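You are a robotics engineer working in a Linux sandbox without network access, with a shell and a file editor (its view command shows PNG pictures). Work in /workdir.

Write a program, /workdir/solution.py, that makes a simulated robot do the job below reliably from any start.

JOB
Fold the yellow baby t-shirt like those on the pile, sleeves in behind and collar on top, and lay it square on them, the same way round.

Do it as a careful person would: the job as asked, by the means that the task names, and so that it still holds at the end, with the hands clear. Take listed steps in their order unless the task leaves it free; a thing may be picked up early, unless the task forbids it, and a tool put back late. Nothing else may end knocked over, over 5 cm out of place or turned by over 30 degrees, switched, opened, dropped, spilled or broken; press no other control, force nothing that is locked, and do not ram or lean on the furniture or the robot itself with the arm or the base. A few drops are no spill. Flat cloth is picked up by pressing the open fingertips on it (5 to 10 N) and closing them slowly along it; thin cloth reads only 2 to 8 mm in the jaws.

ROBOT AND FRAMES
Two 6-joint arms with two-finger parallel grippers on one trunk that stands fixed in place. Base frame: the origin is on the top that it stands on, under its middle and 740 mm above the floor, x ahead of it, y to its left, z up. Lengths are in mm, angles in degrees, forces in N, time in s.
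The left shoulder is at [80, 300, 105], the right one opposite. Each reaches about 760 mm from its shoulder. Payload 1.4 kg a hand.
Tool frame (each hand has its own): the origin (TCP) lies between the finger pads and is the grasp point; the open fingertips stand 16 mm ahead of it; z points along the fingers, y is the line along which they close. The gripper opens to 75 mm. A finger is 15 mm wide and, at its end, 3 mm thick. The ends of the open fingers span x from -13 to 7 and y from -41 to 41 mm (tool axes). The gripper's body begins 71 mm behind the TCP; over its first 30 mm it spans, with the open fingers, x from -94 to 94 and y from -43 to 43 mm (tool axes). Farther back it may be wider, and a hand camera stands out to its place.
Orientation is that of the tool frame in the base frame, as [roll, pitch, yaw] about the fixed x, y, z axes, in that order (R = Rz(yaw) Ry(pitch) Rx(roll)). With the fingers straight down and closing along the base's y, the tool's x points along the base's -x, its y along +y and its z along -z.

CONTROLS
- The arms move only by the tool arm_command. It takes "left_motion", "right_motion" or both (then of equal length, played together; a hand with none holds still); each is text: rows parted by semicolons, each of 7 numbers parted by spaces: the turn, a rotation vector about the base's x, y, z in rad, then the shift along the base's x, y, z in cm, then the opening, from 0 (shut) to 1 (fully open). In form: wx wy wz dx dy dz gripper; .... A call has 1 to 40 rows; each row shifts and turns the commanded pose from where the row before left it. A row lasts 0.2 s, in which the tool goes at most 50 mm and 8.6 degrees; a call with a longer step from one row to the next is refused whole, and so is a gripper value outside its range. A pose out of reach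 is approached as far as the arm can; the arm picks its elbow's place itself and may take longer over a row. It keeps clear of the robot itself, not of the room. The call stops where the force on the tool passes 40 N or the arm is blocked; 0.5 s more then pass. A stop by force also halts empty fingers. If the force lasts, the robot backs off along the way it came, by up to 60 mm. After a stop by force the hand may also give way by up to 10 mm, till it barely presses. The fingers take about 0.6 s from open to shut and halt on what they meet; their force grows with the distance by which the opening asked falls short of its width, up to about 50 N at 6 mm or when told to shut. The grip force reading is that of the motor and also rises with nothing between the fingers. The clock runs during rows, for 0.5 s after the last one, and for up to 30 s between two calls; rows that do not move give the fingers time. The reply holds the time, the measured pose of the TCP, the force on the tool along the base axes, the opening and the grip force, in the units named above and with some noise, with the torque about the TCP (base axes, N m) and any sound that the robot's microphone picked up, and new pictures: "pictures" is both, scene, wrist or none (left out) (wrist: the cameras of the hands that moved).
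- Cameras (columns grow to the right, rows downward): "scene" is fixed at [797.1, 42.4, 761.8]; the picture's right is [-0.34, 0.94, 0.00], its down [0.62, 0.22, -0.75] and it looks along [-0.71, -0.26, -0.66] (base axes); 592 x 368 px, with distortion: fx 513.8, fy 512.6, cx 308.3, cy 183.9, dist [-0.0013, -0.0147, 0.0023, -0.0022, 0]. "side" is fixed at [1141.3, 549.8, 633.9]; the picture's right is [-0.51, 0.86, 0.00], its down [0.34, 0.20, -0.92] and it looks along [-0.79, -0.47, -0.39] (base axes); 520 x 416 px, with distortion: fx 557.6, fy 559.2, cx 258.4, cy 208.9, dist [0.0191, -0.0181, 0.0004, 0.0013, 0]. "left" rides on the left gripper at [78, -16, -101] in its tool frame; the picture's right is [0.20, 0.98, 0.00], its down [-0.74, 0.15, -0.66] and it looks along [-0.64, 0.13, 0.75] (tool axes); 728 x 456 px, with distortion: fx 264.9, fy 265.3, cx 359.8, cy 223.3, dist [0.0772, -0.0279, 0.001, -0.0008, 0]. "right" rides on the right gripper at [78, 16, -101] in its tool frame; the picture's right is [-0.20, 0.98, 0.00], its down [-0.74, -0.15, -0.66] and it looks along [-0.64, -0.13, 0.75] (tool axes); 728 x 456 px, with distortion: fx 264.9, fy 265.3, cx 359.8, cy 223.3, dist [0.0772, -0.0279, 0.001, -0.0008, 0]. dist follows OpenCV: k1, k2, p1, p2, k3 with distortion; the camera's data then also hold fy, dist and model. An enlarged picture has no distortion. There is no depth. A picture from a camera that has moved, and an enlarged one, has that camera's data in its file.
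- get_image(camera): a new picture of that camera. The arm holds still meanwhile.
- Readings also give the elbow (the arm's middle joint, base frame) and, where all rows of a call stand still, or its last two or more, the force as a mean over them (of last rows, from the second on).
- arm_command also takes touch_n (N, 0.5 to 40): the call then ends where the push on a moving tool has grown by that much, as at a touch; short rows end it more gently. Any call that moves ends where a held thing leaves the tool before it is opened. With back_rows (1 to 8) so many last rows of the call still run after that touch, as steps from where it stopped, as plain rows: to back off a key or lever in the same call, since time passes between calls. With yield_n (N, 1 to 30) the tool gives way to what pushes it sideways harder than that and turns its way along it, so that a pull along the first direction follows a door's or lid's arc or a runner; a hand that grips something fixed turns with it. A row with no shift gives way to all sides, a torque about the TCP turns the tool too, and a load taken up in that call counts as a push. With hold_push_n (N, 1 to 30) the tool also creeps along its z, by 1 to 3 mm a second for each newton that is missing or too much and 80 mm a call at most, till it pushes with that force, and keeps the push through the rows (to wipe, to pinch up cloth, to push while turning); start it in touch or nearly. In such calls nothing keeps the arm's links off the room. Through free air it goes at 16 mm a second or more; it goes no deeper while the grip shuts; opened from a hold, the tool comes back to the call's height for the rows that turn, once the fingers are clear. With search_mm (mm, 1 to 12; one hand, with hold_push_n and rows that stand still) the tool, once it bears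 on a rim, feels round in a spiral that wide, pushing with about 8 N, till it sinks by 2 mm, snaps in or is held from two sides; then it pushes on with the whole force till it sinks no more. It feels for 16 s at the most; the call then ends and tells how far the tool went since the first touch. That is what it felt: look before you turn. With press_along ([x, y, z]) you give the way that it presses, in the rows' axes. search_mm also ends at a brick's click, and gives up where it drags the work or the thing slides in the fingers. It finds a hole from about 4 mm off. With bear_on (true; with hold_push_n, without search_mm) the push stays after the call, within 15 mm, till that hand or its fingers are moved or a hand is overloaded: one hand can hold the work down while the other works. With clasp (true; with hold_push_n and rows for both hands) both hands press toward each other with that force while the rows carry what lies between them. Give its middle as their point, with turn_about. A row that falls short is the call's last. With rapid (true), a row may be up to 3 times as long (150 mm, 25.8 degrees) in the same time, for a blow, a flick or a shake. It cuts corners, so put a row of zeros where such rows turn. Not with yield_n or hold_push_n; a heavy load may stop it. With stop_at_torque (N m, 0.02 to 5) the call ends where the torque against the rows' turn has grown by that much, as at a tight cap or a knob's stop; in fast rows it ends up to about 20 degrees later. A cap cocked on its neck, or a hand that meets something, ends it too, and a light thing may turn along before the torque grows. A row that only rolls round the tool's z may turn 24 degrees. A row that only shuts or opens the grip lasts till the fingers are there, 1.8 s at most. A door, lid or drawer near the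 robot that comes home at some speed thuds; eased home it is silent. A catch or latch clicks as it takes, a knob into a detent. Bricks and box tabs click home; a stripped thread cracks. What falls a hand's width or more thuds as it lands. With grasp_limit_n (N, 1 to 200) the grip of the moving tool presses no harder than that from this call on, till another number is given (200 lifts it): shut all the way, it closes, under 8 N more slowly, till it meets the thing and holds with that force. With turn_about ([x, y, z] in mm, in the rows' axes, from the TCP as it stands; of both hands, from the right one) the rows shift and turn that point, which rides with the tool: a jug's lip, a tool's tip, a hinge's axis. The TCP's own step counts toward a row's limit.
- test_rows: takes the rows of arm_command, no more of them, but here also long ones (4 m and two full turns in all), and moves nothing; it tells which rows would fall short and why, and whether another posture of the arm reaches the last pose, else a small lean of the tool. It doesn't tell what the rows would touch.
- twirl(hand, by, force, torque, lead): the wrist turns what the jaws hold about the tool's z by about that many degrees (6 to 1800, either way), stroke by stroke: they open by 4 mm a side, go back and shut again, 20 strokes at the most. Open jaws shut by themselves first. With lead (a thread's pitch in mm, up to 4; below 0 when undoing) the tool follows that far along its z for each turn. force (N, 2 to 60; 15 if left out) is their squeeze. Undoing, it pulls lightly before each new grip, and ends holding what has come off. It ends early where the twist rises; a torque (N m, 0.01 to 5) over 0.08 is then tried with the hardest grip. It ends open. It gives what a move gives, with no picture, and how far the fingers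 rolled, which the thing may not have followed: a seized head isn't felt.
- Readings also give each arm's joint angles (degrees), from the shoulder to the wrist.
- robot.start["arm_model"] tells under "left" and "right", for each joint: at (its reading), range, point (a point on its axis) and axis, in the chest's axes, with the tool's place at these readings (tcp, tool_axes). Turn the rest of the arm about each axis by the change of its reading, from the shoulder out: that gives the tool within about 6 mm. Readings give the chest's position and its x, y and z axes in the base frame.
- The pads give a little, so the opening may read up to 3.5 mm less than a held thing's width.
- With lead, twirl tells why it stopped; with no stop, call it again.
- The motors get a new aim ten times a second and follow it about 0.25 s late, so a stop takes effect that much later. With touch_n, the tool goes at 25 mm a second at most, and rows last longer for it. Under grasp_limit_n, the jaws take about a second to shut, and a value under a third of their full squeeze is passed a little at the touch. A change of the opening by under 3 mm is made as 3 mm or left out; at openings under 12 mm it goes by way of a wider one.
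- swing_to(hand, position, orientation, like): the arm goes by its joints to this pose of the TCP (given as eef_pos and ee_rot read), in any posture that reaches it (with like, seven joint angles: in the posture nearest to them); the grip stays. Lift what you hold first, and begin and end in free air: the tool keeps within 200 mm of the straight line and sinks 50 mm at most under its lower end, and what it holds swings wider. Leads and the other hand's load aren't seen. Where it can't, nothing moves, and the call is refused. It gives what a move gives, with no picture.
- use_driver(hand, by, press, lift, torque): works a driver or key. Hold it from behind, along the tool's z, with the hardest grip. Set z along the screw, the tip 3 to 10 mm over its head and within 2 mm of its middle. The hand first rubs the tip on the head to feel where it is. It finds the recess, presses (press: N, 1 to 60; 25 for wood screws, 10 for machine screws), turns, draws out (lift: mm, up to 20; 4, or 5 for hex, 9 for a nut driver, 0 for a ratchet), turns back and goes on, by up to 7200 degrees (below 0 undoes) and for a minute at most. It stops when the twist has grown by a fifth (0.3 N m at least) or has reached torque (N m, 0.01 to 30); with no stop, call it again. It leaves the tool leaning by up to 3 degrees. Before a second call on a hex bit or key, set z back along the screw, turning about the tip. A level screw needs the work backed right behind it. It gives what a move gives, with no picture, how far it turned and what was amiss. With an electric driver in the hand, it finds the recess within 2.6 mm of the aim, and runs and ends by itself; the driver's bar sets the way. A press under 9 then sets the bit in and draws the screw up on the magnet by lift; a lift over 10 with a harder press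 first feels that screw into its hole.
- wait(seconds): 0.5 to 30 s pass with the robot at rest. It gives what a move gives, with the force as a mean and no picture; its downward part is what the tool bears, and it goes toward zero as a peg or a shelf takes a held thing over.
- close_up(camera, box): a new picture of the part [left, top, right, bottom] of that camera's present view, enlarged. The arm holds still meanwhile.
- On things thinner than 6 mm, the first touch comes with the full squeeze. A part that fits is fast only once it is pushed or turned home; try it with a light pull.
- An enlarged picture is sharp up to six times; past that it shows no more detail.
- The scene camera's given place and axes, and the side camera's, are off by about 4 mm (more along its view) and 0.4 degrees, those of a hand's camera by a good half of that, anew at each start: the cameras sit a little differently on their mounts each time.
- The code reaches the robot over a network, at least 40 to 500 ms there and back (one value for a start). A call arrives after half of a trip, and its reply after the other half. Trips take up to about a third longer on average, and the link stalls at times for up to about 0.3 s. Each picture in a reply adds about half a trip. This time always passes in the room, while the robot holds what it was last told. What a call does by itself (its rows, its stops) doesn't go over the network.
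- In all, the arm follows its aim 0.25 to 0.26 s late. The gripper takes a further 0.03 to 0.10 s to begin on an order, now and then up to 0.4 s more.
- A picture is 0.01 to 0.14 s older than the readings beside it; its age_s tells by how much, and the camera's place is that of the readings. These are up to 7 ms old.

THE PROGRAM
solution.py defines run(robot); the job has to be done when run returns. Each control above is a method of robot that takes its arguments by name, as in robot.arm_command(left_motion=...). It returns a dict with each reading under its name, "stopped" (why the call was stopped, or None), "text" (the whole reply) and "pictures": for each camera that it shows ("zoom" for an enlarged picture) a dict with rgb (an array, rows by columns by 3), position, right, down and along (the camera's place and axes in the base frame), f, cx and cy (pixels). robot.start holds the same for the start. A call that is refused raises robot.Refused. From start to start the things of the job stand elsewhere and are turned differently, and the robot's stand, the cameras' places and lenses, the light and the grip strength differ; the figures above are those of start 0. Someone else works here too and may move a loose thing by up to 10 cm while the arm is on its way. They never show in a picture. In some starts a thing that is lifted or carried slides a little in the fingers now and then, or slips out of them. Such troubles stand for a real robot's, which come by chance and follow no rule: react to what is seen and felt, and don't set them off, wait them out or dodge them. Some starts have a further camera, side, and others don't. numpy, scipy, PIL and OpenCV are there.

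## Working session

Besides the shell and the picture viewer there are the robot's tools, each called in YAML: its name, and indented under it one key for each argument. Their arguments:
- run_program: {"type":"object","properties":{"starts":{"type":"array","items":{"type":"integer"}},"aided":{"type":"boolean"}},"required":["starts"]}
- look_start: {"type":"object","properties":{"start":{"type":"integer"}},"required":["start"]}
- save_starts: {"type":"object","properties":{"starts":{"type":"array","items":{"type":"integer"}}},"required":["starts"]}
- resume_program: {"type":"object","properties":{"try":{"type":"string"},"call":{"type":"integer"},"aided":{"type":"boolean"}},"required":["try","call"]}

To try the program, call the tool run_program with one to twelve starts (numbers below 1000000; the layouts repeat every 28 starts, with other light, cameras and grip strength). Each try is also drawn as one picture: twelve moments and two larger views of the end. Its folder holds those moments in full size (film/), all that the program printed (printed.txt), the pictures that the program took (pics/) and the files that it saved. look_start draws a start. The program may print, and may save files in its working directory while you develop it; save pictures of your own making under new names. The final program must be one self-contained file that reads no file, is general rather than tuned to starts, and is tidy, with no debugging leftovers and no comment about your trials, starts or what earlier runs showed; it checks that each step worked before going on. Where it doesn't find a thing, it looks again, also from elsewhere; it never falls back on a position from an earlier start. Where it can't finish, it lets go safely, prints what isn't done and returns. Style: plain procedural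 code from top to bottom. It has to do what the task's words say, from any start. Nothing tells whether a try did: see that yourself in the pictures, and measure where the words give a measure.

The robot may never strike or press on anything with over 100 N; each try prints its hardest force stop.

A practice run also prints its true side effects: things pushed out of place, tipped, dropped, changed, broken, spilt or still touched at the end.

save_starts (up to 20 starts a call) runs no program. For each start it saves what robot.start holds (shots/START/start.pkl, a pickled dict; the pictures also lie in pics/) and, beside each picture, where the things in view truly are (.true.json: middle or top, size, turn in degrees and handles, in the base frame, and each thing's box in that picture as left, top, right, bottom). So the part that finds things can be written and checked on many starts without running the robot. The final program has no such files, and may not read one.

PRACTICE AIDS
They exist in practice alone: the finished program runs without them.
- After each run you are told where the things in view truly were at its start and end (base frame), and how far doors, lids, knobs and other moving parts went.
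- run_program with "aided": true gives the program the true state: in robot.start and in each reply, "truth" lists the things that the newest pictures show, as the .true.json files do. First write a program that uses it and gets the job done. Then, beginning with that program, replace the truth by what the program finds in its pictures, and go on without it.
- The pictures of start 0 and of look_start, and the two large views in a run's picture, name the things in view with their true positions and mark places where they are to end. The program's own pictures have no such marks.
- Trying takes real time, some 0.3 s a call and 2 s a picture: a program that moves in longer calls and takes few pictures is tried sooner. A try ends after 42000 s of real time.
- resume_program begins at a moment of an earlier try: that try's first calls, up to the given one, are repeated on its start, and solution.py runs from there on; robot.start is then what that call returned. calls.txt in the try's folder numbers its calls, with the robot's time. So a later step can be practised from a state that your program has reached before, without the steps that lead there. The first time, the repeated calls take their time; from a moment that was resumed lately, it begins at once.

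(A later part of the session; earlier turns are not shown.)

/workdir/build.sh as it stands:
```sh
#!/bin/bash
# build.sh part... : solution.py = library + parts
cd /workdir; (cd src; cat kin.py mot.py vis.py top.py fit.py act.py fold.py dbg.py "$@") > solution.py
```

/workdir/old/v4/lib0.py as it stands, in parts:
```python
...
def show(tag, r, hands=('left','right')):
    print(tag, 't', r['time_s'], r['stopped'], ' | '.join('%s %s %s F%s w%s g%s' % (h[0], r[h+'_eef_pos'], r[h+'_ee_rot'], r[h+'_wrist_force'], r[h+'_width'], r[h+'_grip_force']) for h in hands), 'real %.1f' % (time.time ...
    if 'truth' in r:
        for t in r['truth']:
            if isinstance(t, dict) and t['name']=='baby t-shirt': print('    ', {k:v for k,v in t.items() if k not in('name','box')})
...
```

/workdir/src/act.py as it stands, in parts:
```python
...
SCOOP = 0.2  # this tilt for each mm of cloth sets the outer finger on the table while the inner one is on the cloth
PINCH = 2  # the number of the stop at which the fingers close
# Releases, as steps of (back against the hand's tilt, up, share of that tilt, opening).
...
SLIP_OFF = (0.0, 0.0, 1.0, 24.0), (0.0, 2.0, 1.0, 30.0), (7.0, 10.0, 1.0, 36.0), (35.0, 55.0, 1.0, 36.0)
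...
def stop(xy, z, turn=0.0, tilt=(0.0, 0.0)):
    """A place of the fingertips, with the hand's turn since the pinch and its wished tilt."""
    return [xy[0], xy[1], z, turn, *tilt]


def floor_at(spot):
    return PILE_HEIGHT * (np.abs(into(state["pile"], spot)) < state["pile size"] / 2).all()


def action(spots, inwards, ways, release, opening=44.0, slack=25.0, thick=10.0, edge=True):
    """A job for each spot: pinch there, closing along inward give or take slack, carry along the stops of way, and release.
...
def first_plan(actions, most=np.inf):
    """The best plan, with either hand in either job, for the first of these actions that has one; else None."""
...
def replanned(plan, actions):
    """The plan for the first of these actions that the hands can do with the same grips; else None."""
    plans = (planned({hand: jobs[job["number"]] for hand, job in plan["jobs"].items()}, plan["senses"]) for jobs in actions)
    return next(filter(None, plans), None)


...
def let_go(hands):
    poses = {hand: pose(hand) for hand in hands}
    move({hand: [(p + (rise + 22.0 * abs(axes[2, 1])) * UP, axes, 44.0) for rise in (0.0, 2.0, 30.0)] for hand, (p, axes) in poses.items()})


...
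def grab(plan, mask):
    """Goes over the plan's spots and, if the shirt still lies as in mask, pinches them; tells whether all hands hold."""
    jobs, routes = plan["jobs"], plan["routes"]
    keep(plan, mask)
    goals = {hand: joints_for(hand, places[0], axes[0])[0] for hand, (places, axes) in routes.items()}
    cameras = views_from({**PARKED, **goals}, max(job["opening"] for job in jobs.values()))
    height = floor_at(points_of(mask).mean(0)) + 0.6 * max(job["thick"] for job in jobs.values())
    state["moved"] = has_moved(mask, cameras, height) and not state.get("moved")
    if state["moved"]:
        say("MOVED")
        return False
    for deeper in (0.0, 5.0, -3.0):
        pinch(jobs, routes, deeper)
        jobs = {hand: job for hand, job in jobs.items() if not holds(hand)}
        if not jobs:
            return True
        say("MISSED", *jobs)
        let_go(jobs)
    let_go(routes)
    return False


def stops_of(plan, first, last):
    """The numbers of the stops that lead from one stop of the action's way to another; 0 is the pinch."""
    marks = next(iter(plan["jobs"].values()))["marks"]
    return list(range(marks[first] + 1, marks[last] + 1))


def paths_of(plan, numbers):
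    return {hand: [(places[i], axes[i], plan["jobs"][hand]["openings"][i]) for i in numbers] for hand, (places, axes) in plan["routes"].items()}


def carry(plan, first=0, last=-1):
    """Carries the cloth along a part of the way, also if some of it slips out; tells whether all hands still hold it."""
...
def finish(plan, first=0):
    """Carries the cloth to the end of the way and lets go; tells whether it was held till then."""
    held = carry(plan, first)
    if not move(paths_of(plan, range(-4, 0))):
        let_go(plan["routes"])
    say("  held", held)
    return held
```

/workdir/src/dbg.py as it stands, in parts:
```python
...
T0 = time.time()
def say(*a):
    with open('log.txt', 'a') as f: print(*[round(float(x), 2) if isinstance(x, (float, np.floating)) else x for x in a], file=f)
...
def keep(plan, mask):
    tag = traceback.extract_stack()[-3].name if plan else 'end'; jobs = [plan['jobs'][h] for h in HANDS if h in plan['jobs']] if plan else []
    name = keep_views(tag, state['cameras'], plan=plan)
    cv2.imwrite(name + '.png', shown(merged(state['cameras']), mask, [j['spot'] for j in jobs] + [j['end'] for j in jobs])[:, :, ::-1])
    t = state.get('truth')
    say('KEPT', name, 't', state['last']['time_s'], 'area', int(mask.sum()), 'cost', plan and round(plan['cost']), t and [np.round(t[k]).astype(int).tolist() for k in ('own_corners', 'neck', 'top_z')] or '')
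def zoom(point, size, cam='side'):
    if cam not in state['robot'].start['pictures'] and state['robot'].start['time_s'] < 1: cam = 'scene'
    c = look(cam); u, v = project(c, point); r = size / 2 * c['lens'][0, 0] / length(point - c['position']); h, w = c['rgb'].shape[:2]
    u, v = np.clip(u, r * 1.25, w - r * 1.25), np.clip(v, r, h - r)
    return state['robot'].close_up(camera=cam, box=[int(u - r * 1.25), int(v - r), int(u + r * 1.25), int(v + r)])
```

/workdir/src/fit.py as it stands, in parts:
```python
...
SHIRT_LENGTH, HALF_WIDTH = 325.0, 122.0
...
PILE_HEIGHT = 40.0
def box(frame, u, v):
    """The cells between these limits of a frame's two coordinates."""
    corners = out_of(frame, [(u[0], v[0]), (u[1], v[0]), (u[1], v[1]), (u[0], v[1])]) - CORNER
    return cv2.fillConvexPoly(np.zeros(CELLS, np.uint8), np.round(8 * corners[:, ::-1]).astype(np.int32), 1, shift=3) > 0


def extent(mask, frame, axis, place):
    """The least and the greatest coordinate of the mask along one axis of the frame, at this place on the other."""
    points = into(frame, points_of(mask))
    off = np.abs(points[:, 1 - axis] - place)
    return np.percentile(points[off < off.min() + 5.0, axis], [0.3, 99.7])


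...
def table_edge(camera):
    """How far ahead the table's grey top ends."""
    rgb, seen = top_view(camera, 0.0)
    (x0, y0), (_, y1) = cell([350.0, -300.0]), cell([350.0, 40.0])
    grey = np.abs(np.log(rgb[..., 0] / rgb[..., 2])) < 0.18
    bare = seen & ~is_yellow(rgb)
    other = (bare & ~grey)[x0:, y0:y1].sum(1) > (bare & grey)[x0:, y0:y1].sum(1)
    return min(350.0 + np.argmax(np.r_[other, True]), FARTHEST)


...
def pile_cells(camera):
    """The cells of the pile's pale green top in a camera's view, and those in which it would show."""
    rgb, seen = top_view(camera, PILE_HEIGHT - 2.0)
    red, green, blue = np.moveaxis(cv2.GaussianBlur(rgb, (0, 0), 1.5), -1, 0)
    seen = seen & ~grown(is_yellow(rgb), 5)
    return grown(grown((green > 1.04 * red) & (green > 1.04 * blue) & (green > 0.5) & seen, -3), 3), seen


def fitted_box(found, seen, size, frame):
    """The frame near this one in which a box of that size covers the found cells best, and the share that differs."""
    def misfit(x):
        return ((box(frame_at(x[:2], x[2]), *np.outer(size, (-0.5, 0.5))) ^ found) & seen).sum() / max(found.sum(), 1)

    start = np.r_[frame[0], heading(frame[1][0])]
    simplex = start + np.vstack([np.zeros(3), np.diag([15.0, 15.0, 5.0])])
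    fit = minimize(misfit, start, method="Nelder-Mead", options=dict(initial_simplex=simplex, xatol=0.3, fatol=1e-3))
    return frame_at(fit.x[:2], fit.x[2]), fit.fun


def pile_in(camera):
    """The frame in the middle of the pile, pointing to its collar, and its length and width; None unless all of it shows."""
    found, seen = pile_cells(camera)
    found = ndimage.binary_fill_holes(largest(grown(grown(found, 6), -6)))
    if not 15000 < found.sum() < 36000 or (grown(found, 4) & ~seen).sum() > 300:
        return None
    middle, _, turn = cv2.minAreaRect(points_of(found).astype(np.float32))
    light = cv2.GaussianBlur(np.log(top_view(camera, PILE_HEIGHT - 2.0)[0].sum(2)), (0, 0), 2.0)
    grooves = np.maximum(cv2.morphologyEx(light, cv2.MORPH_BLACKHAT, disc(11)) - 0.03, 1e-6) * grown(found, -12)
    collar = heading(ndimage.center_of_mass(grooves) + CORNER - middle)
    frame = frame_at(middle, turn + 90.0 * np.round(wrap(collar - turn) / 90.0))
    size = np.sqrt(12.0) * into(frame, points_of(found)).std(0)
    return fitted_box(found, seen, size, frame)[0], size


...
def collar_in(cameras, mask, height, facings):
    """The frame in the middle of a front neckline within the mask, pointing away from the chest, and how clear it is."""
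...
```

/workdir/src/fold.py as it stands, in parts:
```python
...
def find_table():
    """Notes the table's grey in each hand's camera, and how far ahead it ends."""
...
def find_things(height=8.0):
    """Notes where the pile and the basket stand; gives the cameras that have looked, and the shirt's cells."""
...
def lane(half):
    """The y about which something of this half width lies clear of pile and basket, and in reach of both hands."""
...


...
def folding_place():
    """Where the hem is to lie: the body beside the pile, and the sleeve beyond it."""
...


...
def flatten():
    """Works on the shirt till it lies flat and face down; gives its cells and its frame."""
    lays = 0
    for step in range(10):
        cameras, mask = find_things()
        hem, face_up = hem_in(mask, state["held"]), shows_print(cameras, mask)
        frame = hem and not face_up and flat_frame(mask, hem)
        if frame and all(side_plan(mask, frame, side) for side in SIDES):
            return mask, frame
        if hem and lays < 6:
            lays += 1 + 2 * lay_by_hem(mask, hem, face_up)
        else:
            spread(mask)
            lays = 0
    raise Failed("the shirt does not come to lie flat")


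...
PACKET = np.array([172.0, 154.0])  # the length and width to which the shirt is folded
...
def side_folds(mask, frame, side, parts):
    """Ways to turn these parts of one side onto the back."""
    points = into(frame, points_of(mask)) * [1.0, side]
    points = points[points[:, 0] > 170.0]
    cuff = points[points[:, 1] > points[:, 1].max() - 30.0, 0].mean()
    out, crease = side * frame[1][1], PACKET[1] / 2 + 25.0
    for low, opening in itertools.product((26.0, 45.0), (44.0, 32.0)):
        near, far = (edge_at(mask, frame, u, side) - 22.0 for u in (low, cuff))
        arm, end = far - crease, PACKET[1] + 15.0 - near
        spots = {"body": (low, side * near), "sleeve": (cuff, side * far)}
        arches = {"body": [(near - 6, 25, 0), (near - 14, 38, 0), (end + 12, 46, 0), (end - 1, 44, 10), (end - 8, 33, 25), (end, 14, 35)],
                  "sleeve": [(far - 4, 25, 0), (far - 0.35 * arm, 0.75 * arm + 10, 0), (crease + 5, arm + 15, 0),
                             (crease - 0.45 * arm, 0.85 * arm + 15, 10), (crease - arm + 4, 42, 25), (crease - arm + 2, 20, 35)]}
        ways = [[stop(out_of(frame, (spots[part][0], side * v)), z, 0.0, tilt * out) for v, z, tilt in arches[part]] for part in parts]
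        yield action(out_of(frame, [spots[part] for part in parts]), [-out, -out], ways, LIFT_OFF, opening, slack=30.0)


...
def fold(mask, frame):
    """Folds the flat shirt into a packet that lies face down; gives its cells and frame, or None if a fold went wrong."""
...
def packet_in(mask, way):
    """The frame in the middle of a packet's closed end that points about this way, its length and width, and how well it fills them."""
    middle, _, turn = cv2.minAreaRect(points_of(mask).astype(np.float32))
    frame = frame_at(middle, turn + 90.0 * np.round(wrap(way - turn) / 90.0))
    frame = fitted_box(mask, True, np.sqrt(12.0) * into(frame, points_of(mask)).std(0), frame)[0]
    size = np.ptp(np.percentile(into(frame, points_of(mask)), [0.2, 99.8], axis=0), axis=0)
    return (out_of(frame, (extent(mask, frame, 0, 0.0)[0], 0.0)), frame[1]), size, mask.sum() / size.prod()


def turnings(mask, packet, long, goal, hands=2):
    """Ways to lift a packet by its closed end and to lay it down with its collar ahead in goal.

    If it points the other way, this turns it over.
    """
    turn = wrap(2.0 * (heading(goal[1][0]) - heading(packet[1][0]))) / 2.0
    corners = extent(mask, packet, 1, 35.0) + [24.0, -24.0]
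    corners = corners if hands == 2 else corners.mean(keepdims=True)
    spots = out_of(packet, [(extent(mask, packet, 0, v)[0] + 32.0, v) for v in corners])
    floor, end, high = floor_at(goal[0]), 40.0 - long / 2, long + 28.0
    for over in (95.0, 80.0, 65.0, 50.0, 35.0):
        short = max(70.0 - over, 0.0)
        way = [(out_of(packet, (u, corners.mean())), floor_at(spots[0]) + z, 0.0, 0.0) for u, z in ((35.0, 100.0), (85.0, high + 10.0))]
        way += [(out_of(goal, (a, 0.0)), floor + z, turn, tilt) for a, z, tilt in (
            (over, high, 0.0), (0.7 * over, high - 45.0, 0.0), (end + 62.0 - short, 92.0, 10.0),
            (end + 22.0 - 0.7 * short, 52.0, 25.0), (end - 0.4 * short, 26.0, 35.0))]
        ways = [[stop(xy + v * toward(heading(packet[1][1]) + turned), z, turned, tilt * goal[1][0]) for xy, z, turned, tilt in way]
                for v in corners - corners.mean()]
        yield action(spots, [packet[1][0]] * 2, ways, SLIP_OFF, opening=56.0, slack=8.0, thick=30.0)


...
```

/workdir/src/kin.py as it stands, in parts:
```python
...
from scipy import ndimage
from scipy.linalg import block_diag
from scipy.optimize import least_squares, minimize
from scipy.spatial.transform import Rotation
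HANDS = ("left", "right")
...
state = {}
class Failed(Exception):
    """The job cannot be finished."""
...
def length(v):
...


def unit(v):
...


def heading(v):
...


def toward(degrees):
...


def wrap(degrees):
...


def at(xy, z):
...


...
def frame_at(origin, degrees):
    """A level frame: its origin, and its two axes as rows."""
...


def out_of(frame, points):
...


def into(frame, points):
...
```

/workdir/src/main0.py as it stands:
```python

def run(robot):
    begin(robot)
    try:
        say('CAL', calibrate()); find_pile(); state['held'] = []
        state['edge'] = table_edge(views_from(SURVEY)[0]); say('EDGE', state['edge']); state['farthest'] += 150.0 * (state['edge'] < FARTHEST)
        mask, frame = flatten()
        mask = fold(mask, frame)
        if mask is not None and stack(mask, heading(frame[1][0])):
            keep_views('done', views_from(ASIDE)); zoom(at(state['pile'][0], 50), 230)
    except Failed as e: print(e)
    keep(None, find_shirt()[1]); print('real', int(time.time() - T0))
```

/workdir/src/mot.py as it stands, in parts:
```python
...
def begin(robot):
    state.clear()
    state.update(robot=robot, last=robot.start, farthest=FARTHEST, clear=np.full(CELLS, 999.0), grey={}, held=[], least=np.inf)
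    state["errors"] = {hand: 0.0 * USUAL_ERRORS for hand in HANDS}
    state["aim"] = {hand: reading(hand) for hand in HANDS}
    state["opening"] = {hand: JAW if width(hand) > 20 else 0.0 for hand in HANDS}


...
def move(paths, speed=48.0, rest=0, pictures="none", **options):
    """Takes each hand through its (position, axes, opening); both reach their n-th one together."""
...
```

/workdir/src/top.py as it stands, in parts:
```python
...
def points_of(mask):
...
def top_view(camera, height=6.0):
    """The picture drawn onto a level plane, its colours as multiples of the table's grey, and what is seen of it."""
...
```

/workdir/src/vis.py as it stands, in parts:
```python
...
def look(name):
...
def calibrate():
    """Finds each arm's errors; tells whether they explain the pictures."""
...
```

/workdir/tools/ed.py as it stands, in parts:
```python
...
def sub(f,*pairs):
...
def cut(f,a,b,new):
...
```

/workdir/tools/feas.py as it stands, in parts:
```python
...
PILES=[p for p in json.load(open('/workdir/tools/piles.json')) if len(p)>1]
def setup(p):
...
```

```bash
cd /workdir; cat tools/ed.py; cat tools/mock.py; cat tools/feas.py; cat tools/mkres.py; cat tools/lg.sh; cat tools/sv.py
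```

```text
import os; os.chdir('/workdir')
def sub(f,*pairs):
    s=open('src/'+f).read()
    for a,b in zip(pairs[::2],pairs[1::2]):
        assert s.count(a)==1,(f,a,s.count(a)); s=s.replace(a,b)
    open('src/'+f,'w').write(s)
def cut(f,a,b,new):
    s=open('src/'+f).read(); i=s.index(a); j=s.index(b,i) if b else len(s); open('src/'+f,'w').write(s[:i]+new+s[j:])
"""Kinematic stand-in for the robot, to catch code errors and bad poses."""
import sys, pickle, os, runpy, numpy as np, cv2
sys.path.insert(0,'/workdir/tools'); sys.path.insert(0,'/workdir/src')
import kin, cam as C
from scipy.spatial.transform import Rotation as Rot
R=[(0,122),(195,122),(195,162),(250,190),(295,103),(325,43),(315,0)]
SHIRT=np.array(R+[(u,-v) for u,v in R[::-1]],float)
def clipv(P,lo,hi): return np.c_[P[:,0],np.clip(P[:,1],lo,hi)]
X0,YC=[float(v) for v in os.environ.get('PLACE','160,-56').split(',')]
F=np.array([X0,YC]); D=np.array([0,0])
SCENES=[np.array([(200,-300),(400,-250),(350,-100),(220,-150.)]),np.c_[390-np.minimum(SHIRT[:,0],230),SHIRT[:,1]-130],np.c_[290+SHIRT[:,1],15-np.minimum(SHIRT[:,0],200)],SHIRT+F,clipv(SHIRT,-200,75)+F+D,clipv(SHIRT,-73,73)+F+D,np.c_[np.maximum(SHIRT[:,0],167),clipv(SHIRT,-77,77)[:,1]]+F+D]
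class Mock:
    class Refused(Exception): pass
    def __init__(s,n,poly=None):
        s.start=pickle.load(open(f'/workdir/shots/{n}/start.pkl','rb')); s.t=0; s.held=0; s.rng=np.random.default_rng(n)
        s.p={h:np.array(s.start[h+'_eef_pos']) for h in kin.HANDS}; s.R={h:Rot.from_euler('xyz',s.start[h+'_ee_rot'],degrees=True).as_matrix() for h in kin.HANDS}
        s.p0=dict(s.p); s.R0=dict(s.R); s.w={h:75. for h in kin.HANDS}; s.place(); s.calls=0; s.scene=int(os.environ.get('SCENE',0)); s.holding=False
        import json,glob
        s.pile=[t for f in glob.glob(f'/workdir/shots/{n}/pics/*.true.json') for t in json.load(open(f))['things'] if t['name'].startswith('folded') and t['centre'][2]>20]
    def place(s):
        a=s.rng.normal(0,12); s.M=kin.rot('z',a)[:2,:2]; s.o=np.array([150,-130])+s.rng.normal(0,10,2)
    def truth(s):
        w=lambda p:(list(s.M@np.array(p,float)+s.o)+[2.])
        return [dict(name='baby t-shirt',own_corners=[[*SCENES[min(s.scene,len(SCENES)-1)][i],2.] for i in (0,-1,3,-4)],neck=w((320,0)),centre=w((160,0)),lies_open=0.7,top_z=10)]+s.pile[:1]
    def pic(s,name):
        c=dict(s.start['pictures'][name])
        if name in s.p:
            T=s.R[name]@s.R0[name].T; c['position']=s.p[name]+T@(c['position']-s.p0[name])
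            for k in('right','down','along'): c[k]=T@c[k]
        H,W=c['rgb'].shape[:2]; im=np.full((H,W,3),(130,126,118),np.uint8)
        def fill(P,z,col):
            P=np.concatenate([np.linspace(a,b,12) for a,b in zip(P,np.roll(P,-1,0))]); uv=C.project(c,np.c_[P,np.full(len(P),z)]); uv=uv[uv[:,0]>-5e3]
            if len(uv)>2: cv2.fillPoly(im,[uv.astype(np.int32)],col)
        for t in s.pile[:1]: fill(np.array([(-74,-80),(74,-80),(74,80),(-74,80)])@kin.rot('z',t['yaw'])[:2,:2].T+t['centre'][:2],40,(145,158,128))
        for t in s.pile[:1]: fill(np.array([(-20,40),(20,40),(20,46),(-20,46)])@kin.rot('z',t['yaw'])[:2,:2].T+t['centre'][:2],40,(95,104,84))
        fill(SCENES[min(s.scene,len(SCENES)-1)],5,(190,150,70)); c['rgb']=im; return c
    def reply(s,pics=()):
        r=dict(stopped=None,text='',time_s=s.t,pictures={n:s.pic(n) for n in pics},truth=s.truth())
        for h in s.p: r.update({h+'_eef_pos':list(s.p[h]),h+'_ee_rot':list(Rot.from_matrix(s.R[h]).as_euler('xyz',degrees=True)),h+'_width':s.w[h],h+'_wrist_force':[0,0,0],h+'_grip_force':10})
        return r
    def arm_command(s,left_motion=None,right_motion=None,pictures='none',rapid=False,**kw):
        M={h:np.array([[float(v) for v in r.split()] for r in m.split(';')]) for h,m in(('left',left_motion),('right',right_motion)) if m}
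        n={len(m) for m in M.values()}; assert len(n)==1 and max(n)<=40; n=max(n); k=3 if rapid else 1; s.calls+=1; st=None; warn={}
        for i in range(n):
            for h,m in M.items():
                r=m[i]; assert np.linalg.norm(r[3:6])<=5*k+1e-3 and np.linalg.norm(r[:3])<=0.1501*k and 0<=r[6]<=1,(h,r)
                s.p[h]=s.p[h]+r[3:6]*10; s.R[h]=Rot.from_rotvec(r[:3]).as_matrix()@s.R[h]; s.w[h]=max(r[6]*75,4.0*s.holding)
                q,mg=G['joints_for'](h,*G['offset'](h,s.p[h],s.R[h],1))
                mg=mg.min()
                if mg<-1.5: warn[h,'joint']=(i,q.round(),round(mg),s.p[h].round())
                rm=G['room_for'](h,*G['offset'](h,s.p[h],s.R[h],1))[0].min()
                if rm<min(mg,0)-1: warn[h,'self']=(i,round(rm*2+10),s.p[h].round())
                b=G['arm_balls'](h,q)
                if (b[0][17:,2]-b[1][17:]).min()<0: warn[h,'table']=(i,s.p[h].round())
            g=G['gaps'](*[G['arm_balls'](h,G['joints_for'](h,s.p[h],s.R[h])[0]) for h in s.p]).min()
            if g<5: warn['arms']=(i,round(g),s.p['left'].round(),s.p['right'].round())
        if 'hold_push_n' in kw:
            s.scene+=1; s.holding=True
            for h in M: s.w[h]=4.0
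        if s.holding: s.held+=n*0.2+0.7
        if min(s.w[h] for h in M)>10: s.holding=False
        for k,v in warn.items(): print('WARN call',s.calls,k,v)
        s.t+=n*0.2+0.7
        r=s.reply({'none':[],'wrist':list(M),'scene':['scene'],'both':['scene']+list(M)}[pictures]); r['stopped']=st; return r
    def get_image(s,camera): return dict(pictures={camera:s.pic(camera)},text='',stopped=None,truth=s.truth())
    def close_up(s,camera,box):
        c=s.pic(camera); l,t,r,b=box; k=c['rgb'].shape[1]/(r-l); c['rgb']=cv2.resize(c['rgb'][int(t):int(b),int(l):int(r)],None,fx=k,fy=k)
        c['f']*=k; c['cx']=(c['cx']-l)*k; c['cy']=(c['cy']-t)*k; c.pop('fy'); c.pop('dist'); return dict(pictures={'zoom':c},text='',stopped=None)
    def wait(s,seconds): s.t+=seconds; return s.reply()
if __name__=='__main__':
    os.makedirs('/tmp/mock',exist_ok=True); os.chdir('/tmp/mock'); os.system('rm -f /tmp/mock/*')
    G={}; exec(open('/workdir/solution.py').read(),G); G['OFF']={h:np.zeros(15) for h in kin.HANDS}; G['calibrate']=lambda:True
    for n in sys.argv[1:]:
        m=Mock(int(n)); G['run'](m); print('mock',n,'t',round(m.t),'held',round(m.held),'calls',m.calls)
exec(open('/workdir/tools/L.py').read())
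import time
R=[(0,122),(195,122),(195,162),(250,190),(295,103),(325,43),(315,0)]
SHIRT=np.array(R+[(u,-v) for u,v in R[::-1]],float)
def poly(frame,P): return cv2.fillPoly(np.zeros(CELLS,np.uint8),[np.round(out_of(frame,P)-CORNER)[:,::-1].astype(np.int32)],1)>0
def clipv(P,lo,hi): return np.c_[P[:,0],np.clip(P[:,1],lo,hi)]
PILES=[p for p in json.load(open('/workdir/tools/piles.json')) if len(p)>1]
def setup(p):
    state['pile']=frame_at(p[1:3],p[3]+90); state['pile size']=np.array([166.,152]); state['edge']=p[1]+200 if p[2]>0 else FARTHEST; state['farthest']=FARTHEST+150*(p[2]>0)
    state['clear']=(distance_to(box(state['pile'],(-65,65),(-60,60)))-15).clip(0)
    if p[2]<0: state['clear']=np.minimum(state['clear'],distance_to(box(frame_at((421,227),8),(-105,105),(-120,120))))
state['errors']={h:np.zeros(15) for h in HANDS}
# mkres.py RUN/topNN : writes src/res.py with the state of that moment, for resumed experiments
exec(open('/workdir/tools/L.py').read())
D=load(sys.argv[1]); s=D['state']
open('/workdir/src/res.py','w').write('''
def resume(robot):
    begin(robot); note(robot.start)
    state['errors'] = {h: np.array(e) for h, e in %r.items()}
    state['grey'] = {h: np.array(e) for h, e in %r.items()}
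    state.update(edge=%r, farthest=%r, pile=frame_at(%r, %r)); state['pile size'] = np.array(%r)
'''%({h:e.round(3).tolist() for h,e in s['errors'].items()},{c['hand']:c['grey'].tolist() for c in D['cameras']},float(s['edge']),float(s['farthest']),s['pile'][0].tolist(),float(heading(s['pile'][1][0])),s['pile size'].tolist()))
#!/bin/bash
for r in "$@"; do for d in /workdir/runs/$r; do echo "== $(basename $d)"; grep -v '^KEPT\|^CAL\|^WHY\|^  gone\|^calibrated\|held True' $d/log.txt | grep -v '^  t[0-9][^!]*$' | grep -v 'changed by as much' | sed 's/ \[\[\[.*//; s/array//g' | cut -c1-${W:-200}; done; done
import sys,glob,cv2,numpy as np,re,json,os
# sv.py cols scale run... : montage of the kept top views, with true hem corners (H), sleeve tips (S) and neck (N)
n,k=int(sys.argv[1]),float(sys.argv[2]); T=[]
for r in sys.argv[3:]:
    for f in sorted(glob.glob('/workdir/runs/%s%s*.png'%(r,'' if '/' in r else '/top'))):
        im=cv2.resize(cv2.imread(f),None,fx=k,fy=k,interpolation=cv2.INTER_AREA); p=f.split('/')
        m=re.search(r'KEPT %s .*?(\[\[\[.*)'%p[-1][:-4],open(os.path.dirname(f)+'/log.txt').read())
        if m:
            t=json.loads(m.group(1))
            for c,l in zip(t[0]+[t[1]],'HhSsN'): cv2.putText(im,l,(int((240-c[1])*k)-5,int((540-c[0])*k)+5),0,0.5,(255,255,255),2)
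        cv2.putText(im,p[-2].split('start')[1]+' '+p[-1][3:-4],(3,14),0,0.5,(255,255,255),1); T.append(im)
while len(T)%n: T.append(0*T[0])
cv2.imwrite('/workdir/view/a.png',np.vstack([np.hstack(T[i:i+n]) for i in range(0,len(T),n)]))
```

```bash
cd /workdir
cat > /tmp/e.py <<'E'
exec(open('/workdir/tools/ed.py').read())
sub('kin.py','from scipy.linalg import block_diag\n','from scipy.interpolate import CubicHermiteSpline\nfrom scipy.linalg import block_diag\n')
sub('mot.py','held=[], least=np.inf)','held=[], least=np.inf, grabs=0)')
sub('fit.py','''    """The cells of the pile's pale green top in a camera's view, and those in which it would show."""
    rgb, seen = top_view(camera, PILE_HEIGHT - 2.0)''','''    """The cells of the pile's pale green top in a camera's view, and those in which it would show."""
    rgb, seen = top_view(camera, PILE_HEIGHT - 12.0)''',
'return fitted_box(found, seen, size, frame)[0], size','return fitted_box(2.0 * found - 1.0, size, frame), size')
cut('fit.py','def fitted_box(','def pile_in(','''def fitted_box(votes, size, frame, inertia=0.0):
    """The frame near this one in which a box of that size gathers the most votes; each mm or degree of change costs inertia."""
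    def cost(x):
        return inertia * length(x - start) - votes[box(frame_at(x[:2], x[2]), *np.outer(size, (-0.5, 0.5)))].sum()

    start = np.r_[frame[0], heading(frame[1][0])]
    simplex = start + np.vstack([np.zeros(3), np.diag([15.0, 15.0, 5.0])])
    fit = minimize(cost, start, method="Nelder-Mead", options=dict(initial_simplex=simplex, xatol=0.3, fatol=10.0))
    return frame_at(fit.x[:2], fit.x[2])


''')
sub('act.py','''    keep(plan, mask)
''','''    keep(plan, mask)
    state["grabs"] += 1
    if state["grabs"] > MOST_GRABS:
        raise Failed("the shirt has not come out neatly folded, after many tries")
''','PINCH = 2  #','MOST_GRABS = 26\nPINCH = 2  #')
sub('fold.py','    for step in range(10):\n','    while True:\n','''    raise Failed("the shirt does not come to lie flat")\n''','',
'frame = fitted_box(mask, True, np.sqrt(12.0) * into(frame, points_of(mask)).std(0), frame)[0]','frame = fitted_box(2.0 * mask - 1.0, np.sqrt(12.0) * into(frame, points_of(mask)).std(0), frame)',
'cuff = points[points[:, 1] > points[:, 1].max() - 30.0, 0].mean()','cuff = min(points[points[:, 1] > points[:, 1].max() - 30.0, 0].mean() + 14.0, 256.0)',
'''        ways = [[stop(out_of(frame, (spots[part][0], side * v)), z, 0.0, tilt * out) for v, z, tilt in arches[part]] for part in parts]
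''','''        ways = [[stop(out_of(frame, (spots[part][0] - 2.0 * i * (part == "sleeve"), side * v)), z, 0.0, tilt * out)
                 for i, (v, z, tilt) in enumerate(arches[part])] for part in parts]
''')
cut('fold.py','def turnings(',None,'''def turnings(mask, packet, long, goal, over):
    """Ways to lift a packet by the corners of its closed end and to lay it, turned over or not, with its collar ahead in goal."""
    turn = wrap(heading(goal[1][0]) - heading(packet[1][0]) + 180.0 * over)
    corners = extent(mask, packet, 1, 35.0) + [24.0, -24.0]
    spots = out_of(packet, [(extent(mask, packet, 0, v)[0] + 32.0, v) for v in corners])
    floor, end, high = floor_at(goal[0]), 40.0 - long / 2, long + 28.0
    for hover in (95.0, 80.0, 65.0, 50.0, 35.0):
        short = max(70.0 - hover, 0.0)
        way = [(out_of(packet, (u, corners.mean())), floor_at(spots[0]) + z, 0.0, 0.0) for u, z in ((35.0, 100.0), (85.0, high + 10.0))]
        way += [(out_of(goal, (a, 0.0)), floor + z, turn, tilt) for a, z, tilt in (
            (hover, high, 0.0), (0.7 * hover, high - 45.0, 0.0), (end + 62.0 - short, 92.0, 10.0),
            (end + 22.0 - 0.7 * short, 52.0, 25.0), (end - 0.4 * short, 26.0, 35.0))]
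        ways = [[stop(xy + v * toward(heading(packet[1][1]) + turned), z, turned, tilt * goal[1][0]) for xy, z, turned, tilt in way]
                for v in corners - corners.mean()]
        yield action(spots, [packet[1][0]] * 2, ways, SLIP_OFF, opening=56.0, slack=8.0, thick=30.0)


def haulings(packet, long, goal):
    """Ways for one hand to draw a packet by its closed end, like a trailer, round a bow and then straight up onto the pile."""
    shares, tongue = np.linspace(0.0, 1.0, 13), 100.0
    for straight in (230.0, 200.0, 170.0):
        tails = [out_of(packet, (32.0 + tongue, 0.0)), out_of(goal, (straight, 0.0))]
        bow = CubicHermiteSpline([0.0, 1.0], tails, -length(tails[1] - tails[0]) * np.array([packet[1][0], goal[1][0]]))
        places = bow(shares) + tongue * unit(bow(shares, 1))
        turns = np.unwrap(wrap(heading(-bow(shares, 1)) - heading(packet[1][0])), period=360.0)
        heights = np.interp(length(places - goal[0]), (170.0, 260.0), (PILE_HEIGHT + 45.0, 35.0))
        way = [*map(stop, places, heights, turns)] + [stop(out_of(goal, (a - long / 2, 0.0)), PILE_HEIGHT + z, turns[-1], tilt * goal[1][0])
                                                      for a, z, tilt in ((80.0, 42.0, 15.0), (34.0, 26.0, 30.0))]
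        yield action(places[:1], [packet[1][0]], [way], SLIP_OFF, opening=56.0, slack=8.0, thick=30.0)


def pile_has_moved():
    """Looks at what shows of the pile, and notes its new place if that differs."""
    views = [pile_cells(look(name)) for name in ("scene", *HANDS)]
    votes = sum(weight * (2.0 * found - seen) for weight, (found, seen) in zip((0.3, 1.0, 1.0), views))
    pile = fitted_box(votes, state["pile size"], state["pile"], 15.0)
    say("  pile now", pile[0], heading(pile[1][0]), [int(found.sum()) for found, _ in views])
    moved = length(pile[0] - state["pile"][0]) > 15.0
    if moved:
        state["pile"] = pile
    return moved


def stack(mask, frame):
    """Brings the packet, which lies face down, onto the pile; tells whether it ends there neat and square, with its collar on top."""
    packet, size, fill = packet_in(mask, heading(frame[1][0]))
    long, face_down = max(size[0], SHIRT_LENGTH - 4.0 - into(frame, packet[0])[0]), True
    for attempt in range(6):
        say("PACKET", packet[0], heading(packet[1][0]), size, long, fill)
        if fill < 0.8 or np.abs(size - PACKET).max() > 32.0:
            return False
        plan = direct = first_plan(turnings(mask, packet, long, state["pile"], face_down))
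        if not plan and face_down:
            goals = (frame_at((300.0, lane(110.0)), way) for way in (125.0, 150.0, 175.0))
            plan = first_plan(jobs for goal in goals for jobs in itertools.islice(turnings(mask, packet, long, goal, True), 2))
        elif not plan:
            plan = first_plan(haulings(packet, long, state["pile"]))
        if not plan:
            say("NO STACK PLAN")
            return False
        way, place = heading(packet[1][0]), packet[0]
        if grab(plan, mask):
            if direct and carry(plan, 0, 3) and pile_has_moved():
                plan = replanned(plan, turnings(mask, packet, long, state["pile"], face_down)) or plan
                move(paths_of(plan, stops_of(plan, 2, 3)[-1:]))
            finish(plan, 3 * bool(direct))
            job = next(iter(plan["jobs"].values()))
            way, place, face_down = way + job["stops"][-1, 3] + 180.0 * face_down, job["end"], False
        floor = floor_at(place + 50.0 * toward(way))
        cameras, mask = find_things(floor + 18.0)
        packet, size, fill = packet_in(mask, way)
        if not face_down:
            long = size[0]
            collar, clear = collar_in(cameras, mask, floor + 25.0, [heading(packet[1][0])])
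            edges = np.percentile(into(state["pile"], points_of(mask)), [0.2, 99.8], axis=0)
            askew = wrap(heading(packet[1][0]) - heading(state["pile"][1][0]))
            say("RESULT", edges.T.ravel(), "turn", askew, size, fill, "collar", into(packet, collar[0]), clear)
            keep(None, mask)
            zoom(at(points_of(mask).mean(0), floor + 10), 200)
            if clear < 0.72 or abs(into(packet, collar[0])[1]) > 22.0:
                return False
            if fill > 0.85 and abs(askew) < 9.0 and np.abs(edges - np.outer((-0.5, 0.5), PACKET)).max() < 18.0:
                return True
    return False
''')
open('/workdir/src/main0.py','w').write('''

def run(robot):
    begin(robot)
    try:
        if not (calibrate() or calibrate()):
            raise Failed("the hands' cameras cannot be calibrated on the arms' base plates")
        find_table()
        while True:
            packet = fold(*flatten())
            if packet and stack(*packet):
                print("The t-shirt lies folded on the pile.")
                break
    except Failed as failure:
        let_go(HANDS)
        print("Not done:", failure)
    say("END", state["grabs"], int(time.time() - T0))
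''')
E
python3 /tmp/e.py; cat > /tmp/f3.py <<'E'
exec(open('/workdir/tools/feas.py').read())
from multiprocessing import Pool
def one(p):
    setup(p); fp=folding_place(); out=[p[:4]]; ims=[]
    packet=frame_at(out_of(fp,(153,0)),0); mask=box(packet,(0,172),(-77,77))
    t=time.time(); plan=first_plan(turnings(mask,packet,172,state['pile'],True))
    hov=lambda plan: plan and (round(plan['cost']), into(state['pile'],np.mean([j['stops'][j['marks'][3],:2] for j in plan['jobs'].values()],0)).round()[0])
    out+=['flip',hov(plan),round(time.time()-t)]
    if plan:
        packet=frame_at(out_of(state['pile'],(-86,20)),heading(state['pile'][1][0])); mask=box(packet,(0,172),(-77,77))
        out+=['relay',hov(first_plan(turnings(mask,packet,172,state['pile'],False)))]
    else:
        for way in (100.,125.0, 150.0, 175.0):
            goal=frame_at((300.0, lane(110.0)), way); t=time.time()
            plan=first_plan(itertools.islice(turnings(mask,packet,172,goal,True),2)); pk=frame_at(out_of(goal,(-86,0)),way)
            h=first_plan(haulings(pk,172,state['pile']))
            out+=['\n   ',way,goal[0],plan and round(plan['cost']),h and (round(h['cost']),h['jobs']['right']['stops'][h['jobs']['right']['marks'],:3].round().astype(int).tolist()),round(time.time()-t)]
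    return out
with Pool(4) as P:
    for o in P.imap(one,PILES): print(*o)
E
OPENBLAS_NUM_THREADS=1 python3 /tmp/f3.py; nproc
```

```text
[0, 265, 149, 90] flip (47, np.float64(95.0)) 0 relay (52, np.float64(95.0))
[1, 275, 183, 97] flip (58, np.float64(95.0)) 1 relay (63, np.float64(95.0))
[2, 259, 213, 91] flip (65, np.float64(65.0)) 2 relay (165, np.float64(80.0))
[3, 320, 184, 92] flip (64, np.float64(95.0)) 1 relay (83, np.float64(95.0))
[4, 232, 225, 95] flip (64, np.float64(35.0)) 4 relay (88, np.float64(35.0))
[5, 239, 199, 91] flip (79, np.float64(65.0)) 2 relay (87, np.float64(65.0))
[6, 275, 166, 95] flip (53, np.float64(95.0)) 1 relay (66, np.float64(95.0))
[7, 125, -557, -89] flip None 0 
    100.0 [300. -50.] 136 (3, [[309, -103, 0], [309, -103, 35], [331, -150, 35], [353, -203, 35], [375, -260, 35], [398, -320, 35], [418, -381, 35], [434, -441, 35], [441, -498, 35], [437, -549, 35], [413, -590, 35], [364, -609, 44], [303, -589, 79], [255, -555, 85], [119, -557, 82], [73, -558, 66]]) 1 
    125.0 [300. -50.] 162 (3, [[331, -94, 0], [331, -94, 35], [352, -140, 35], [375, -192, 35], [398, -250, 35], [419, -311, 35], [436, -373, 35], [447, -434, 35], [449, -492, 35], [439, -545, 35], [411, -586, 35], [362, -604, 45], [304, -589, 79], [255, -555, 85], [119, -557, 82], [73, -558, 66]]) 1 
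    150.0 [300. -50.] 79 (3, [[347, -77, 0], [347, -77, 35], [370, -125, 35], [393, -177, 35], [414, -233, 35], [433, -294, 35], [447, -357, 35], [454, -420, 35], [452, -480, 35], [439, -535, 35], [411, -579, 35], [364, -601, 45], [305, -591, 78], [255, -555, 85], [119, -557, 82], [73, -558, 66]]) 1 
    175.0 [300. -50.] 31 (4, [[354, -55, 0], [354, -55, 35], [383, -107, 35], [403, -160, 35], [421, -215, 35], [436, -274, 35], [448, -337, 35], [453, -402, 35], [451, -465, 35], [438, -523, 35], [411, -571, 35], [366, -600, 43], [307, -594, 76], [255, -555, 85], [119, -557, 82], [73, -558, 66]]) 1
[8, 270, 173, 87] flip (62, np.float64(95.0)) 1 relay (65, np.float64(95.0))
[9, 288, 192, 90] flip (60, np.float64(95.0)) 1 relay (76, np.float64(95.0))
[10, 223, 217, 90] flip (70, np.float64(35.0)) 4 relay (114, np.float64(50.0))
[11, 244, 263, 98] flip (121, np.float64(50.0)) 3 relay (101, np.float64(50.0))
[12, 224, 141, 90] flip (45, np.float64(95.0)) 1 relay (46, np.float64(95.0))
[13, 300, 166, 94] flip (59, np.float64(95.0)) 1 relay (57, np.float64(95.0))
[14, 186, -504, -82] flip None 0 
    100.0 [300. -50.] 136 (4, [[309, -103, 0], [309, -103, 35], [336, -141, 35], [363, -184, 35], [391, -231, 35], [419, -279, 35], [445, -329, 35], [468, -379, 35], [483, -427, 35], [487, -472, 35], [471, -512, 35], [425, -534, 46], [362, -517, 81], [315, -486, 85], [180, -505, 82], [135, -511, 66]]) 1 
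    125.0 [300. -50.] 162 (4, [[331, -94, 0], [331, -94, 35], [355, -131, 35], [382, -174, 35], [410, -221, 35], [437, -271, 35], [460, -323, 35], [479, -374, 35], [489, -424, 35], [488, -470, 35], [467, -509, 35], [421, -529, 48], [363, -516, 81], [315, -486, 85], [180, -505, 82], [135, -511, 66]]) 1 
    150.0 [300. -50.] 79 (4, [[347, -77, 0], [347, -77, 35], [371, -117, 35], [397, -159, 35], [424, -206, 35], [448, -257, 35], [469, -310, 35], [484, -363, 35], [491, -415, 35], [486, -463, 35], [465, -504, 35], [421, -526, 48], [364, -517, 80], [315, -486, 85], [180, -505, 82], [135, -511, 66]]) 1 
    175.0 [300. -50.] 31 (4, [[354, -55, 0], [354, -55, 35], [382, -100, 35], [406, -144, 35], [430, -191, 35], [451, -241, 35], [470, -294, 35], [483, -349, 35], [489, -404, 35], [484, -454, 35], [464, -498, 35], [423, -525, 47], [366, -520, 79], [315, -486, 85], [180, -505, 82], [135, -511, 66]]) 1
[15, 287, 167, 95] flip (56, np.float64(95.0)) 0 relay (66, np.float64(95.0))
[16, 300, 190, 89] flip (66, np.float64(95.0)) 1 relay (72, np.float64(95.0))
[17, 270, 141, 95] flip (48, np.float64(95.0)) 1 relay (49, np.float64(95.0))
[18, 275, 144, 87] flip (52, np.float64(95.0)) 0 relay (53, np.float64(95.0))
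[19, 139, -537, -86] flip None 0 
    100.0 [300. -50.] 136 (3, [[309, -103, 0], [309, -103, 35], [332, -146, 35], [354, -196, 35], [378, -249, 35], [402, -305, 35], [423, -361, 35], [440, -417, 35], [449, -470, 35], [446, -519, 35], [425, -559, 35], [377, -578, 46], [317, -560, 80], [269, -528, 85], [133, -537, 82], [87, -541, 66]]) 1 
    125.0 [300. -50.] 162 (3, [[331, -94, 0], [331, -94, 35], [352, -137, 35], [376, -185, 35], [399, -239, 35], [421, -296, 35], [439, -353, 35], [452, -411, 35], [456, -465, 35], [447, -515, 35], [422, -555, 35], [375, -573, 47], [317, -560, 80], [269, -528, 85], [133, -537, 82], [87, -541, 66]]) 1 
    150.0 [300. -50.] 79 (3, [[347, -77, 0], [347, -77, 35], [369, -122, 35], [392, -171, 35], [414, -223, 35], [434, -280, 35], [449, -339, 35], [458, -398, 35], [458, -455, 35], [447, -506, 35], [421, -548, 35], [376, -571, 47], [318, -561, 79], [269, -528, 85], [133, -537, 82], [87, -541, 66]]) 1 
    175.0 [300. -50.] 31 (3, [[354, -55, 0], [354, -55, 35], [382, -105, 35], [402, -155, 35], [421, -207, 35], [437, -262, 35], [450, -321, 35], [457, -382, 35], [456, -441, 35], [445, -496, 35], [421, -542, 35], [378, -570, 46], [320, -565, 78], [269, -528, 85], [133, -537, 82], [87, -541, 66]]) 1
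[20, 302, 163, 85] flip (63, np.float64(95.0)) 1 relay (72, np.float64(95.0))
[21, 306, 208, 90] flip (66, np.float64(95.0)) 1 relay (89, np.float64(95.0))
[22, 279, 180, 96] flip (57, np.float64(95.0)) 1 relay (71, np.float64(95.0))
[24, 276, 258, 96] flip (73, np.float64(65.0)) 2 relay (140, np.float64(80.0))
[25, 237, 199, 90] flip (85, np.float64(65.0)) 2 relay (102, np.float64(65.0))
[26, 328, 161, 92] flip (63, np.float64(95.0)) 1 relay (71, np.float64(95.0))
[27, 252, 256, 95] flip (78, np.float64(50.0)) 1 relay (95, np.float64(50.0))
2
```

```bash
cd /workdir; python3 - <<'E'
exec(open('/workdir/tools/ed.py').read())
sub('fold.py','''            goals = (frame_at((300.0, lane(110.0)), way) for way in (125.0, 150.0, 175.0))
            plan = first_plan(jobs for goal in goals for jobs in itertools.islice(turnings(mask, packet, long, goal, True), 2))
''','''            plan = first_plan(turnings(mask, packet, long, frame_at((300.0, lane(110.0)), 165.0), True))
''')
E
./build.sh main0.py; time OPENBLAS_NUM_THREADS=1 timeout 500 python3 tools/mock.py 3 2>&1 | tail; grep -v '^  t[0-9]' /tmp/mock/log.txt | cut -c1-150 | head -70
```

```text
WARN call 237 ('left', 'joint') (2, array([ -27.,   21.,    0.,  107.,  -30., -105.]), -16, array([342.,  23., 496.]))
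WARN call 237 ('right', 'joint') (2, array([ -6.,   0.,  40., 102.,  52.,  88.]), -2, array([ 344., -171.,  448.]))
Not done: the shirt has not come out neatly folded, after many tries
mock 3 t 727 held 364 calls 237
EDGE [575.0, 575.0]
  pile [323. 182.] -177.85 [167. 155.]
SPREAD [(array([ 204., -297.]), 73)] 0 True
KEPT top01_spread t 11.5 area 25428 cost 16 [[[200, -300, 2], [220, -150, 2], [220, -150, 2], [200, -300, 2]], [416, 7, 2], 10]
  gone [-12   0] 136 206
  held True
  pile [323. 183.] -178.02 [167. 154.]
  flat? [ 389. -130.] -180 widths [243. 241. 242. 241.] short [77. 97. 87. 97. 75.] sleeves [184. 187.]
HEM [ 389. -130.] -179  turn
KEPT top02_lay_by_hem t 35.7 area 59276 cost 53 [[[390, -8, 2], [390, -252, 2], [160, 60, 2], [160, -320, 2]], [416, 7, 2], 10]
  gone [0 0] 73 73
  held True
  pile [323. 183.] -177.98 [167. 155.]
  flat? [290.  14.] -90 widths [241. 240. 241. 242.] short [106. 127. 117. 127. 106.] sleeves [173. 148.]
HEM [289.  14.] -90  direct
KEPT top03_lay_by_hem t 62.4 area 48769 cost 45 [[[412, 15, 2], [168, 15, 2], [480, -185, 2], [100, -185, 2]], [416, 7, 2], 10]
  gone [-3  0] 124 124
  held True
  pile [321. 195.] -177.99 [167. 155.]
  flat? [162. -56.] 0 widths [242. 241. 242. 242.] short [-0.  5.  3.  4.  3.] sleeves [190. 189.]
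HEM [162. -56.] 0  direct
KEPT top04_lay_by_hem t 87.8 area 83563 cost 36 [[[160, 66, 2], [160, -178, 2], [410, 134, 2], [410, -246, 2]], [416, 7, 2], 10]
  gone [-3  0] 149 149
  held True
  pile [323. 183.] -178.15 [167. 155.]
  flat? [162. -80.] 0 widths [195. 195. 195. 195.] short [11. 12. -0. 10. -0.] sleeves [ 99. 166.]
SPREAD [(array([482., -12.]), 122), (array([ 163., -176.]), 93)] 359 True
KEPT top05_spread t 114.6 area 65497 cost 54 [[[160, 19, 2], [160, -178, 2], [410, 19, 2], [410, -246, 2]], [416, 7, 2], 10]
  gone [-12   3] 755 884
  span 410
  held True
  pile [323. 182.] -177.96 [167. 155.]
SPREAD [(array([ 481., -101.]), 118), (array([163.,  16.]), 92)] 339 True
KEPT top06_spread t 141.2 area 45632 cost 39 [[[160, 17, 2], [160, -129, 2], [410, 17, 2], [410, -129, 2]], [416, 7, 2], 10]
  gone [-3  3] 269 269
  span 410
  held True
  pile [323. 182.] -178.21 [167. 154.]
SPREAD [(array([ 481., -102.]), 122)] 0 True
KEPT top07_spread t 172.2 area 22639 cost 17 [[[327, 21, 2], [327, -133, 2], [410, 21, 2], [410, -133, 2]], [416, 7, 2], 10]
  gone [  0 -15] 129 269
  held True
  pile [323. 183.] -178.11 [167. 155.]
SPREAD [(array([ 481., -101.]), 125), (array([330.,  19.]), 96)] 193 True
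KEPT top08_spread t 198.4 area 22597 cost 62 [[[327, 21, 2], [327, -133, 2], [410, 21, 2], [410, -133, 2]], [416, 7, 2], 10]
  gone [-3 -9] 62 154
  span 410
  held True
  pile [323. 183.] -177.94 [167. 154.]
SPREAD [(array([ 481., -101.]), 123)] 0 True
KEPT top09_spread t 227.6 area 22650 cost 15 [[[327, 21, 2], [327, -133, 2], [410, 21, 2], [410, -133, 2]], [416, 7, 2], 10]
  gone [  0 -15] 119 280
  held True
  pile [323. 182.] -178.03 [167. 155.]
SPREAD [(array([ 481., -101.]), 123), (array([330.,  19.]), 96)] 193 True
KEPT top10_spread t 253.6 area 22616 cost 62 [[[327, 21, 2], [327, -133, 2], [410, 21, 2], [410, -133, 2]], [416, 7, 2], 10]
  gone [-3 -9] 66 148
  span 410
  held True
  pile [323. 182.] -177.97 [167. 155.]
SPREAD [(array([ 481., -100.]), 123)] 0 True
KEPT top11_spread t 282.8 area 22609 cost 16 [[[327, 21, 2], [327, -133, 2], [410, 21, 2], [410, -133, 2]], [416, 7, 2], 10]
  gone [  0 -15] 121 278
  held True
  pile [323. 182.] -178.23 [167. 155.]
SPREAD [(array([ 481., -101.]), 123), (array([330.,  19.]), 96)] 193 True
KEPT top12_spread t 308.8 area 22624 cost 62 [[[327, 21, 2], [327, -133, 2], [410, 21, 2], [410, -133, 2]], [416, 7, 2], 10]
  gone [-3 -9] 63 133
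  span 410
  held True
real	0m56.589s
user	0m57.439s
sys	0m0.740s
```

```bash
cd /workdir; python3 - <<'E'
exec(open('/workdir/tools/ed.py').read())
sub('main0.py','        let_go(HANDS)\n','        for hand in filter(holds, HANDS):\n            let_go([hand])\n')
E
./build.sh main0.py; for a in "0 150,-80" "7 135,-60"; do set -- $a; PLACE=$2 SCENE=3 OPENBLAS_NUM_THREADS=1 timeout 500 python3 tools/mock.py $1 2>&1 | tail -5; grep -v '^  t[0-9]\|KEPT\|gone\|held' /tmp/mock/log.txt | cut -c1-150 | head -22; done
```

```text
Not done: the shirt has not come out neatly folded, after many tries
mock 0 t 664 held 296 calls 215
EDGE [575.0, np.float64(439.0)]
  pile [266. 146.] -179.99 [165. 153.]
  flat? [152. -80.] 0 widths [242. 244. 243. 242.] short [0. 0. 0. 0. 0.] sleeves [187. 188.]
SIDE 1.0 2
  pile [266. 146.] 179.8 [167. 154.]
  edges [153. -80.] 0.0 [74. 74. 74. 74. 74. 75. 74.] [121. 121. 121. 121. 163. 185. 136.]
SIDE -1.0 2
  pile [267. 146.] -179.94 [167. 154.]
  edges [153. -82.] 0.2 [75. 74. 74. 74. 74. 74. 73.] [70. 70. 71. 70. 71. 71. 72.]
HALF
  pile [266. 146.] 179.95 [167. 154.]
PACKET [316. -80.] 0.27 [151. 148.] 157.62 0.96
  pile now [270. 150.] -179.3 [22805, 13918, 17575]
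  pile [266. 146.] 180.0 [167. 154.]
RESULT [-183.  -47.  168.  286.] turn 0.35 [136. 117.] 0.97 collar [ 48. -35.] 0.03
  pile [266. 146.] -179.81 [167. 154.]
SPREAD [(array([ 319., -155.]), 93)] 0 True
  pile [266. 147.] 179.95 [167. 154.]
SPREAD [(array([ 438., -156.]), 92)] 0 True
  pile [266. 147.] 180.0 [167. 154.]
SPREAD [(array([ 438., -156.]), 92)] 0 True
  pile [266. 146.] 179.92 [167. 154.]
Not done: the shirt has not come out neatly folded, after many tries
mock 7 t 678 held 304 calls 215
EDGE [575.0, np.float64(436.0)]
  pile [ 125. -559.] 1.05 [166. 154.]
  flat? [137. -60.] 0 widths [241. 242. 242. 242.] short [0. 0. 0. 0. 0.] sleeves [187. 189.]
SIDE 1.0 2
  pile [ 125. -559.] 0.86 [166. 154.]
  edges [137. -60.] -0.1 [74. 74. 74. 74. 74. 75. 75.] [121. 121. 121. 121. 163. 184. 135.]
SIDE -1.0 2
  pile [ 125. -560.] 0.97 [166. 154.]
  edges [137. -62.] -0.1 [75. 74. 75. 75. 75. 75. 75.] [70. 70. 69. 69. 70. 69. 69.]
HALF
  pile [ 125. -559.] 1.09 [166. 154.]
PACKET [302. -60.] -0.18 [150. 147.] 155.82 0.96
  pile [ 125. -559.] 1.15 [166. 154.]
RESULT [186. 337. 420. 568.] turn 178.93 [150. 147.] 0.96 collar [42. 23.] 0.03
  pile [ 125. -559.] 1.21 [166. 154.]
SPREAD [(array([304.,  15.]), 92)] 0 True
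  pile [ 125. -559.] 0.87 [166. 154.]
SPREAD [(array([ 432., -134.]), 100)] 0 True
  pile [ 125. -560.] 0.82 [166. 154.]
SPREAD [(array([ 431., -134.]), 100)] 0 True
  pile [ 125. -560.] 0.85 [166. 154.]
SPREAD [(array([ 431., -134.]), 100)] 0 True
```

```bash
cd /workdir; python3 - <<'E'
exec(open('/workdir/tools/ed.py').read())
sub('fit.py','(bare & grey)[x0:, y0:y1].sum(1)','(bare & grey)[x0:, y0:y1].sum(1) + 10')
E
./build.sh main0.py
```

```text
(no output)
```

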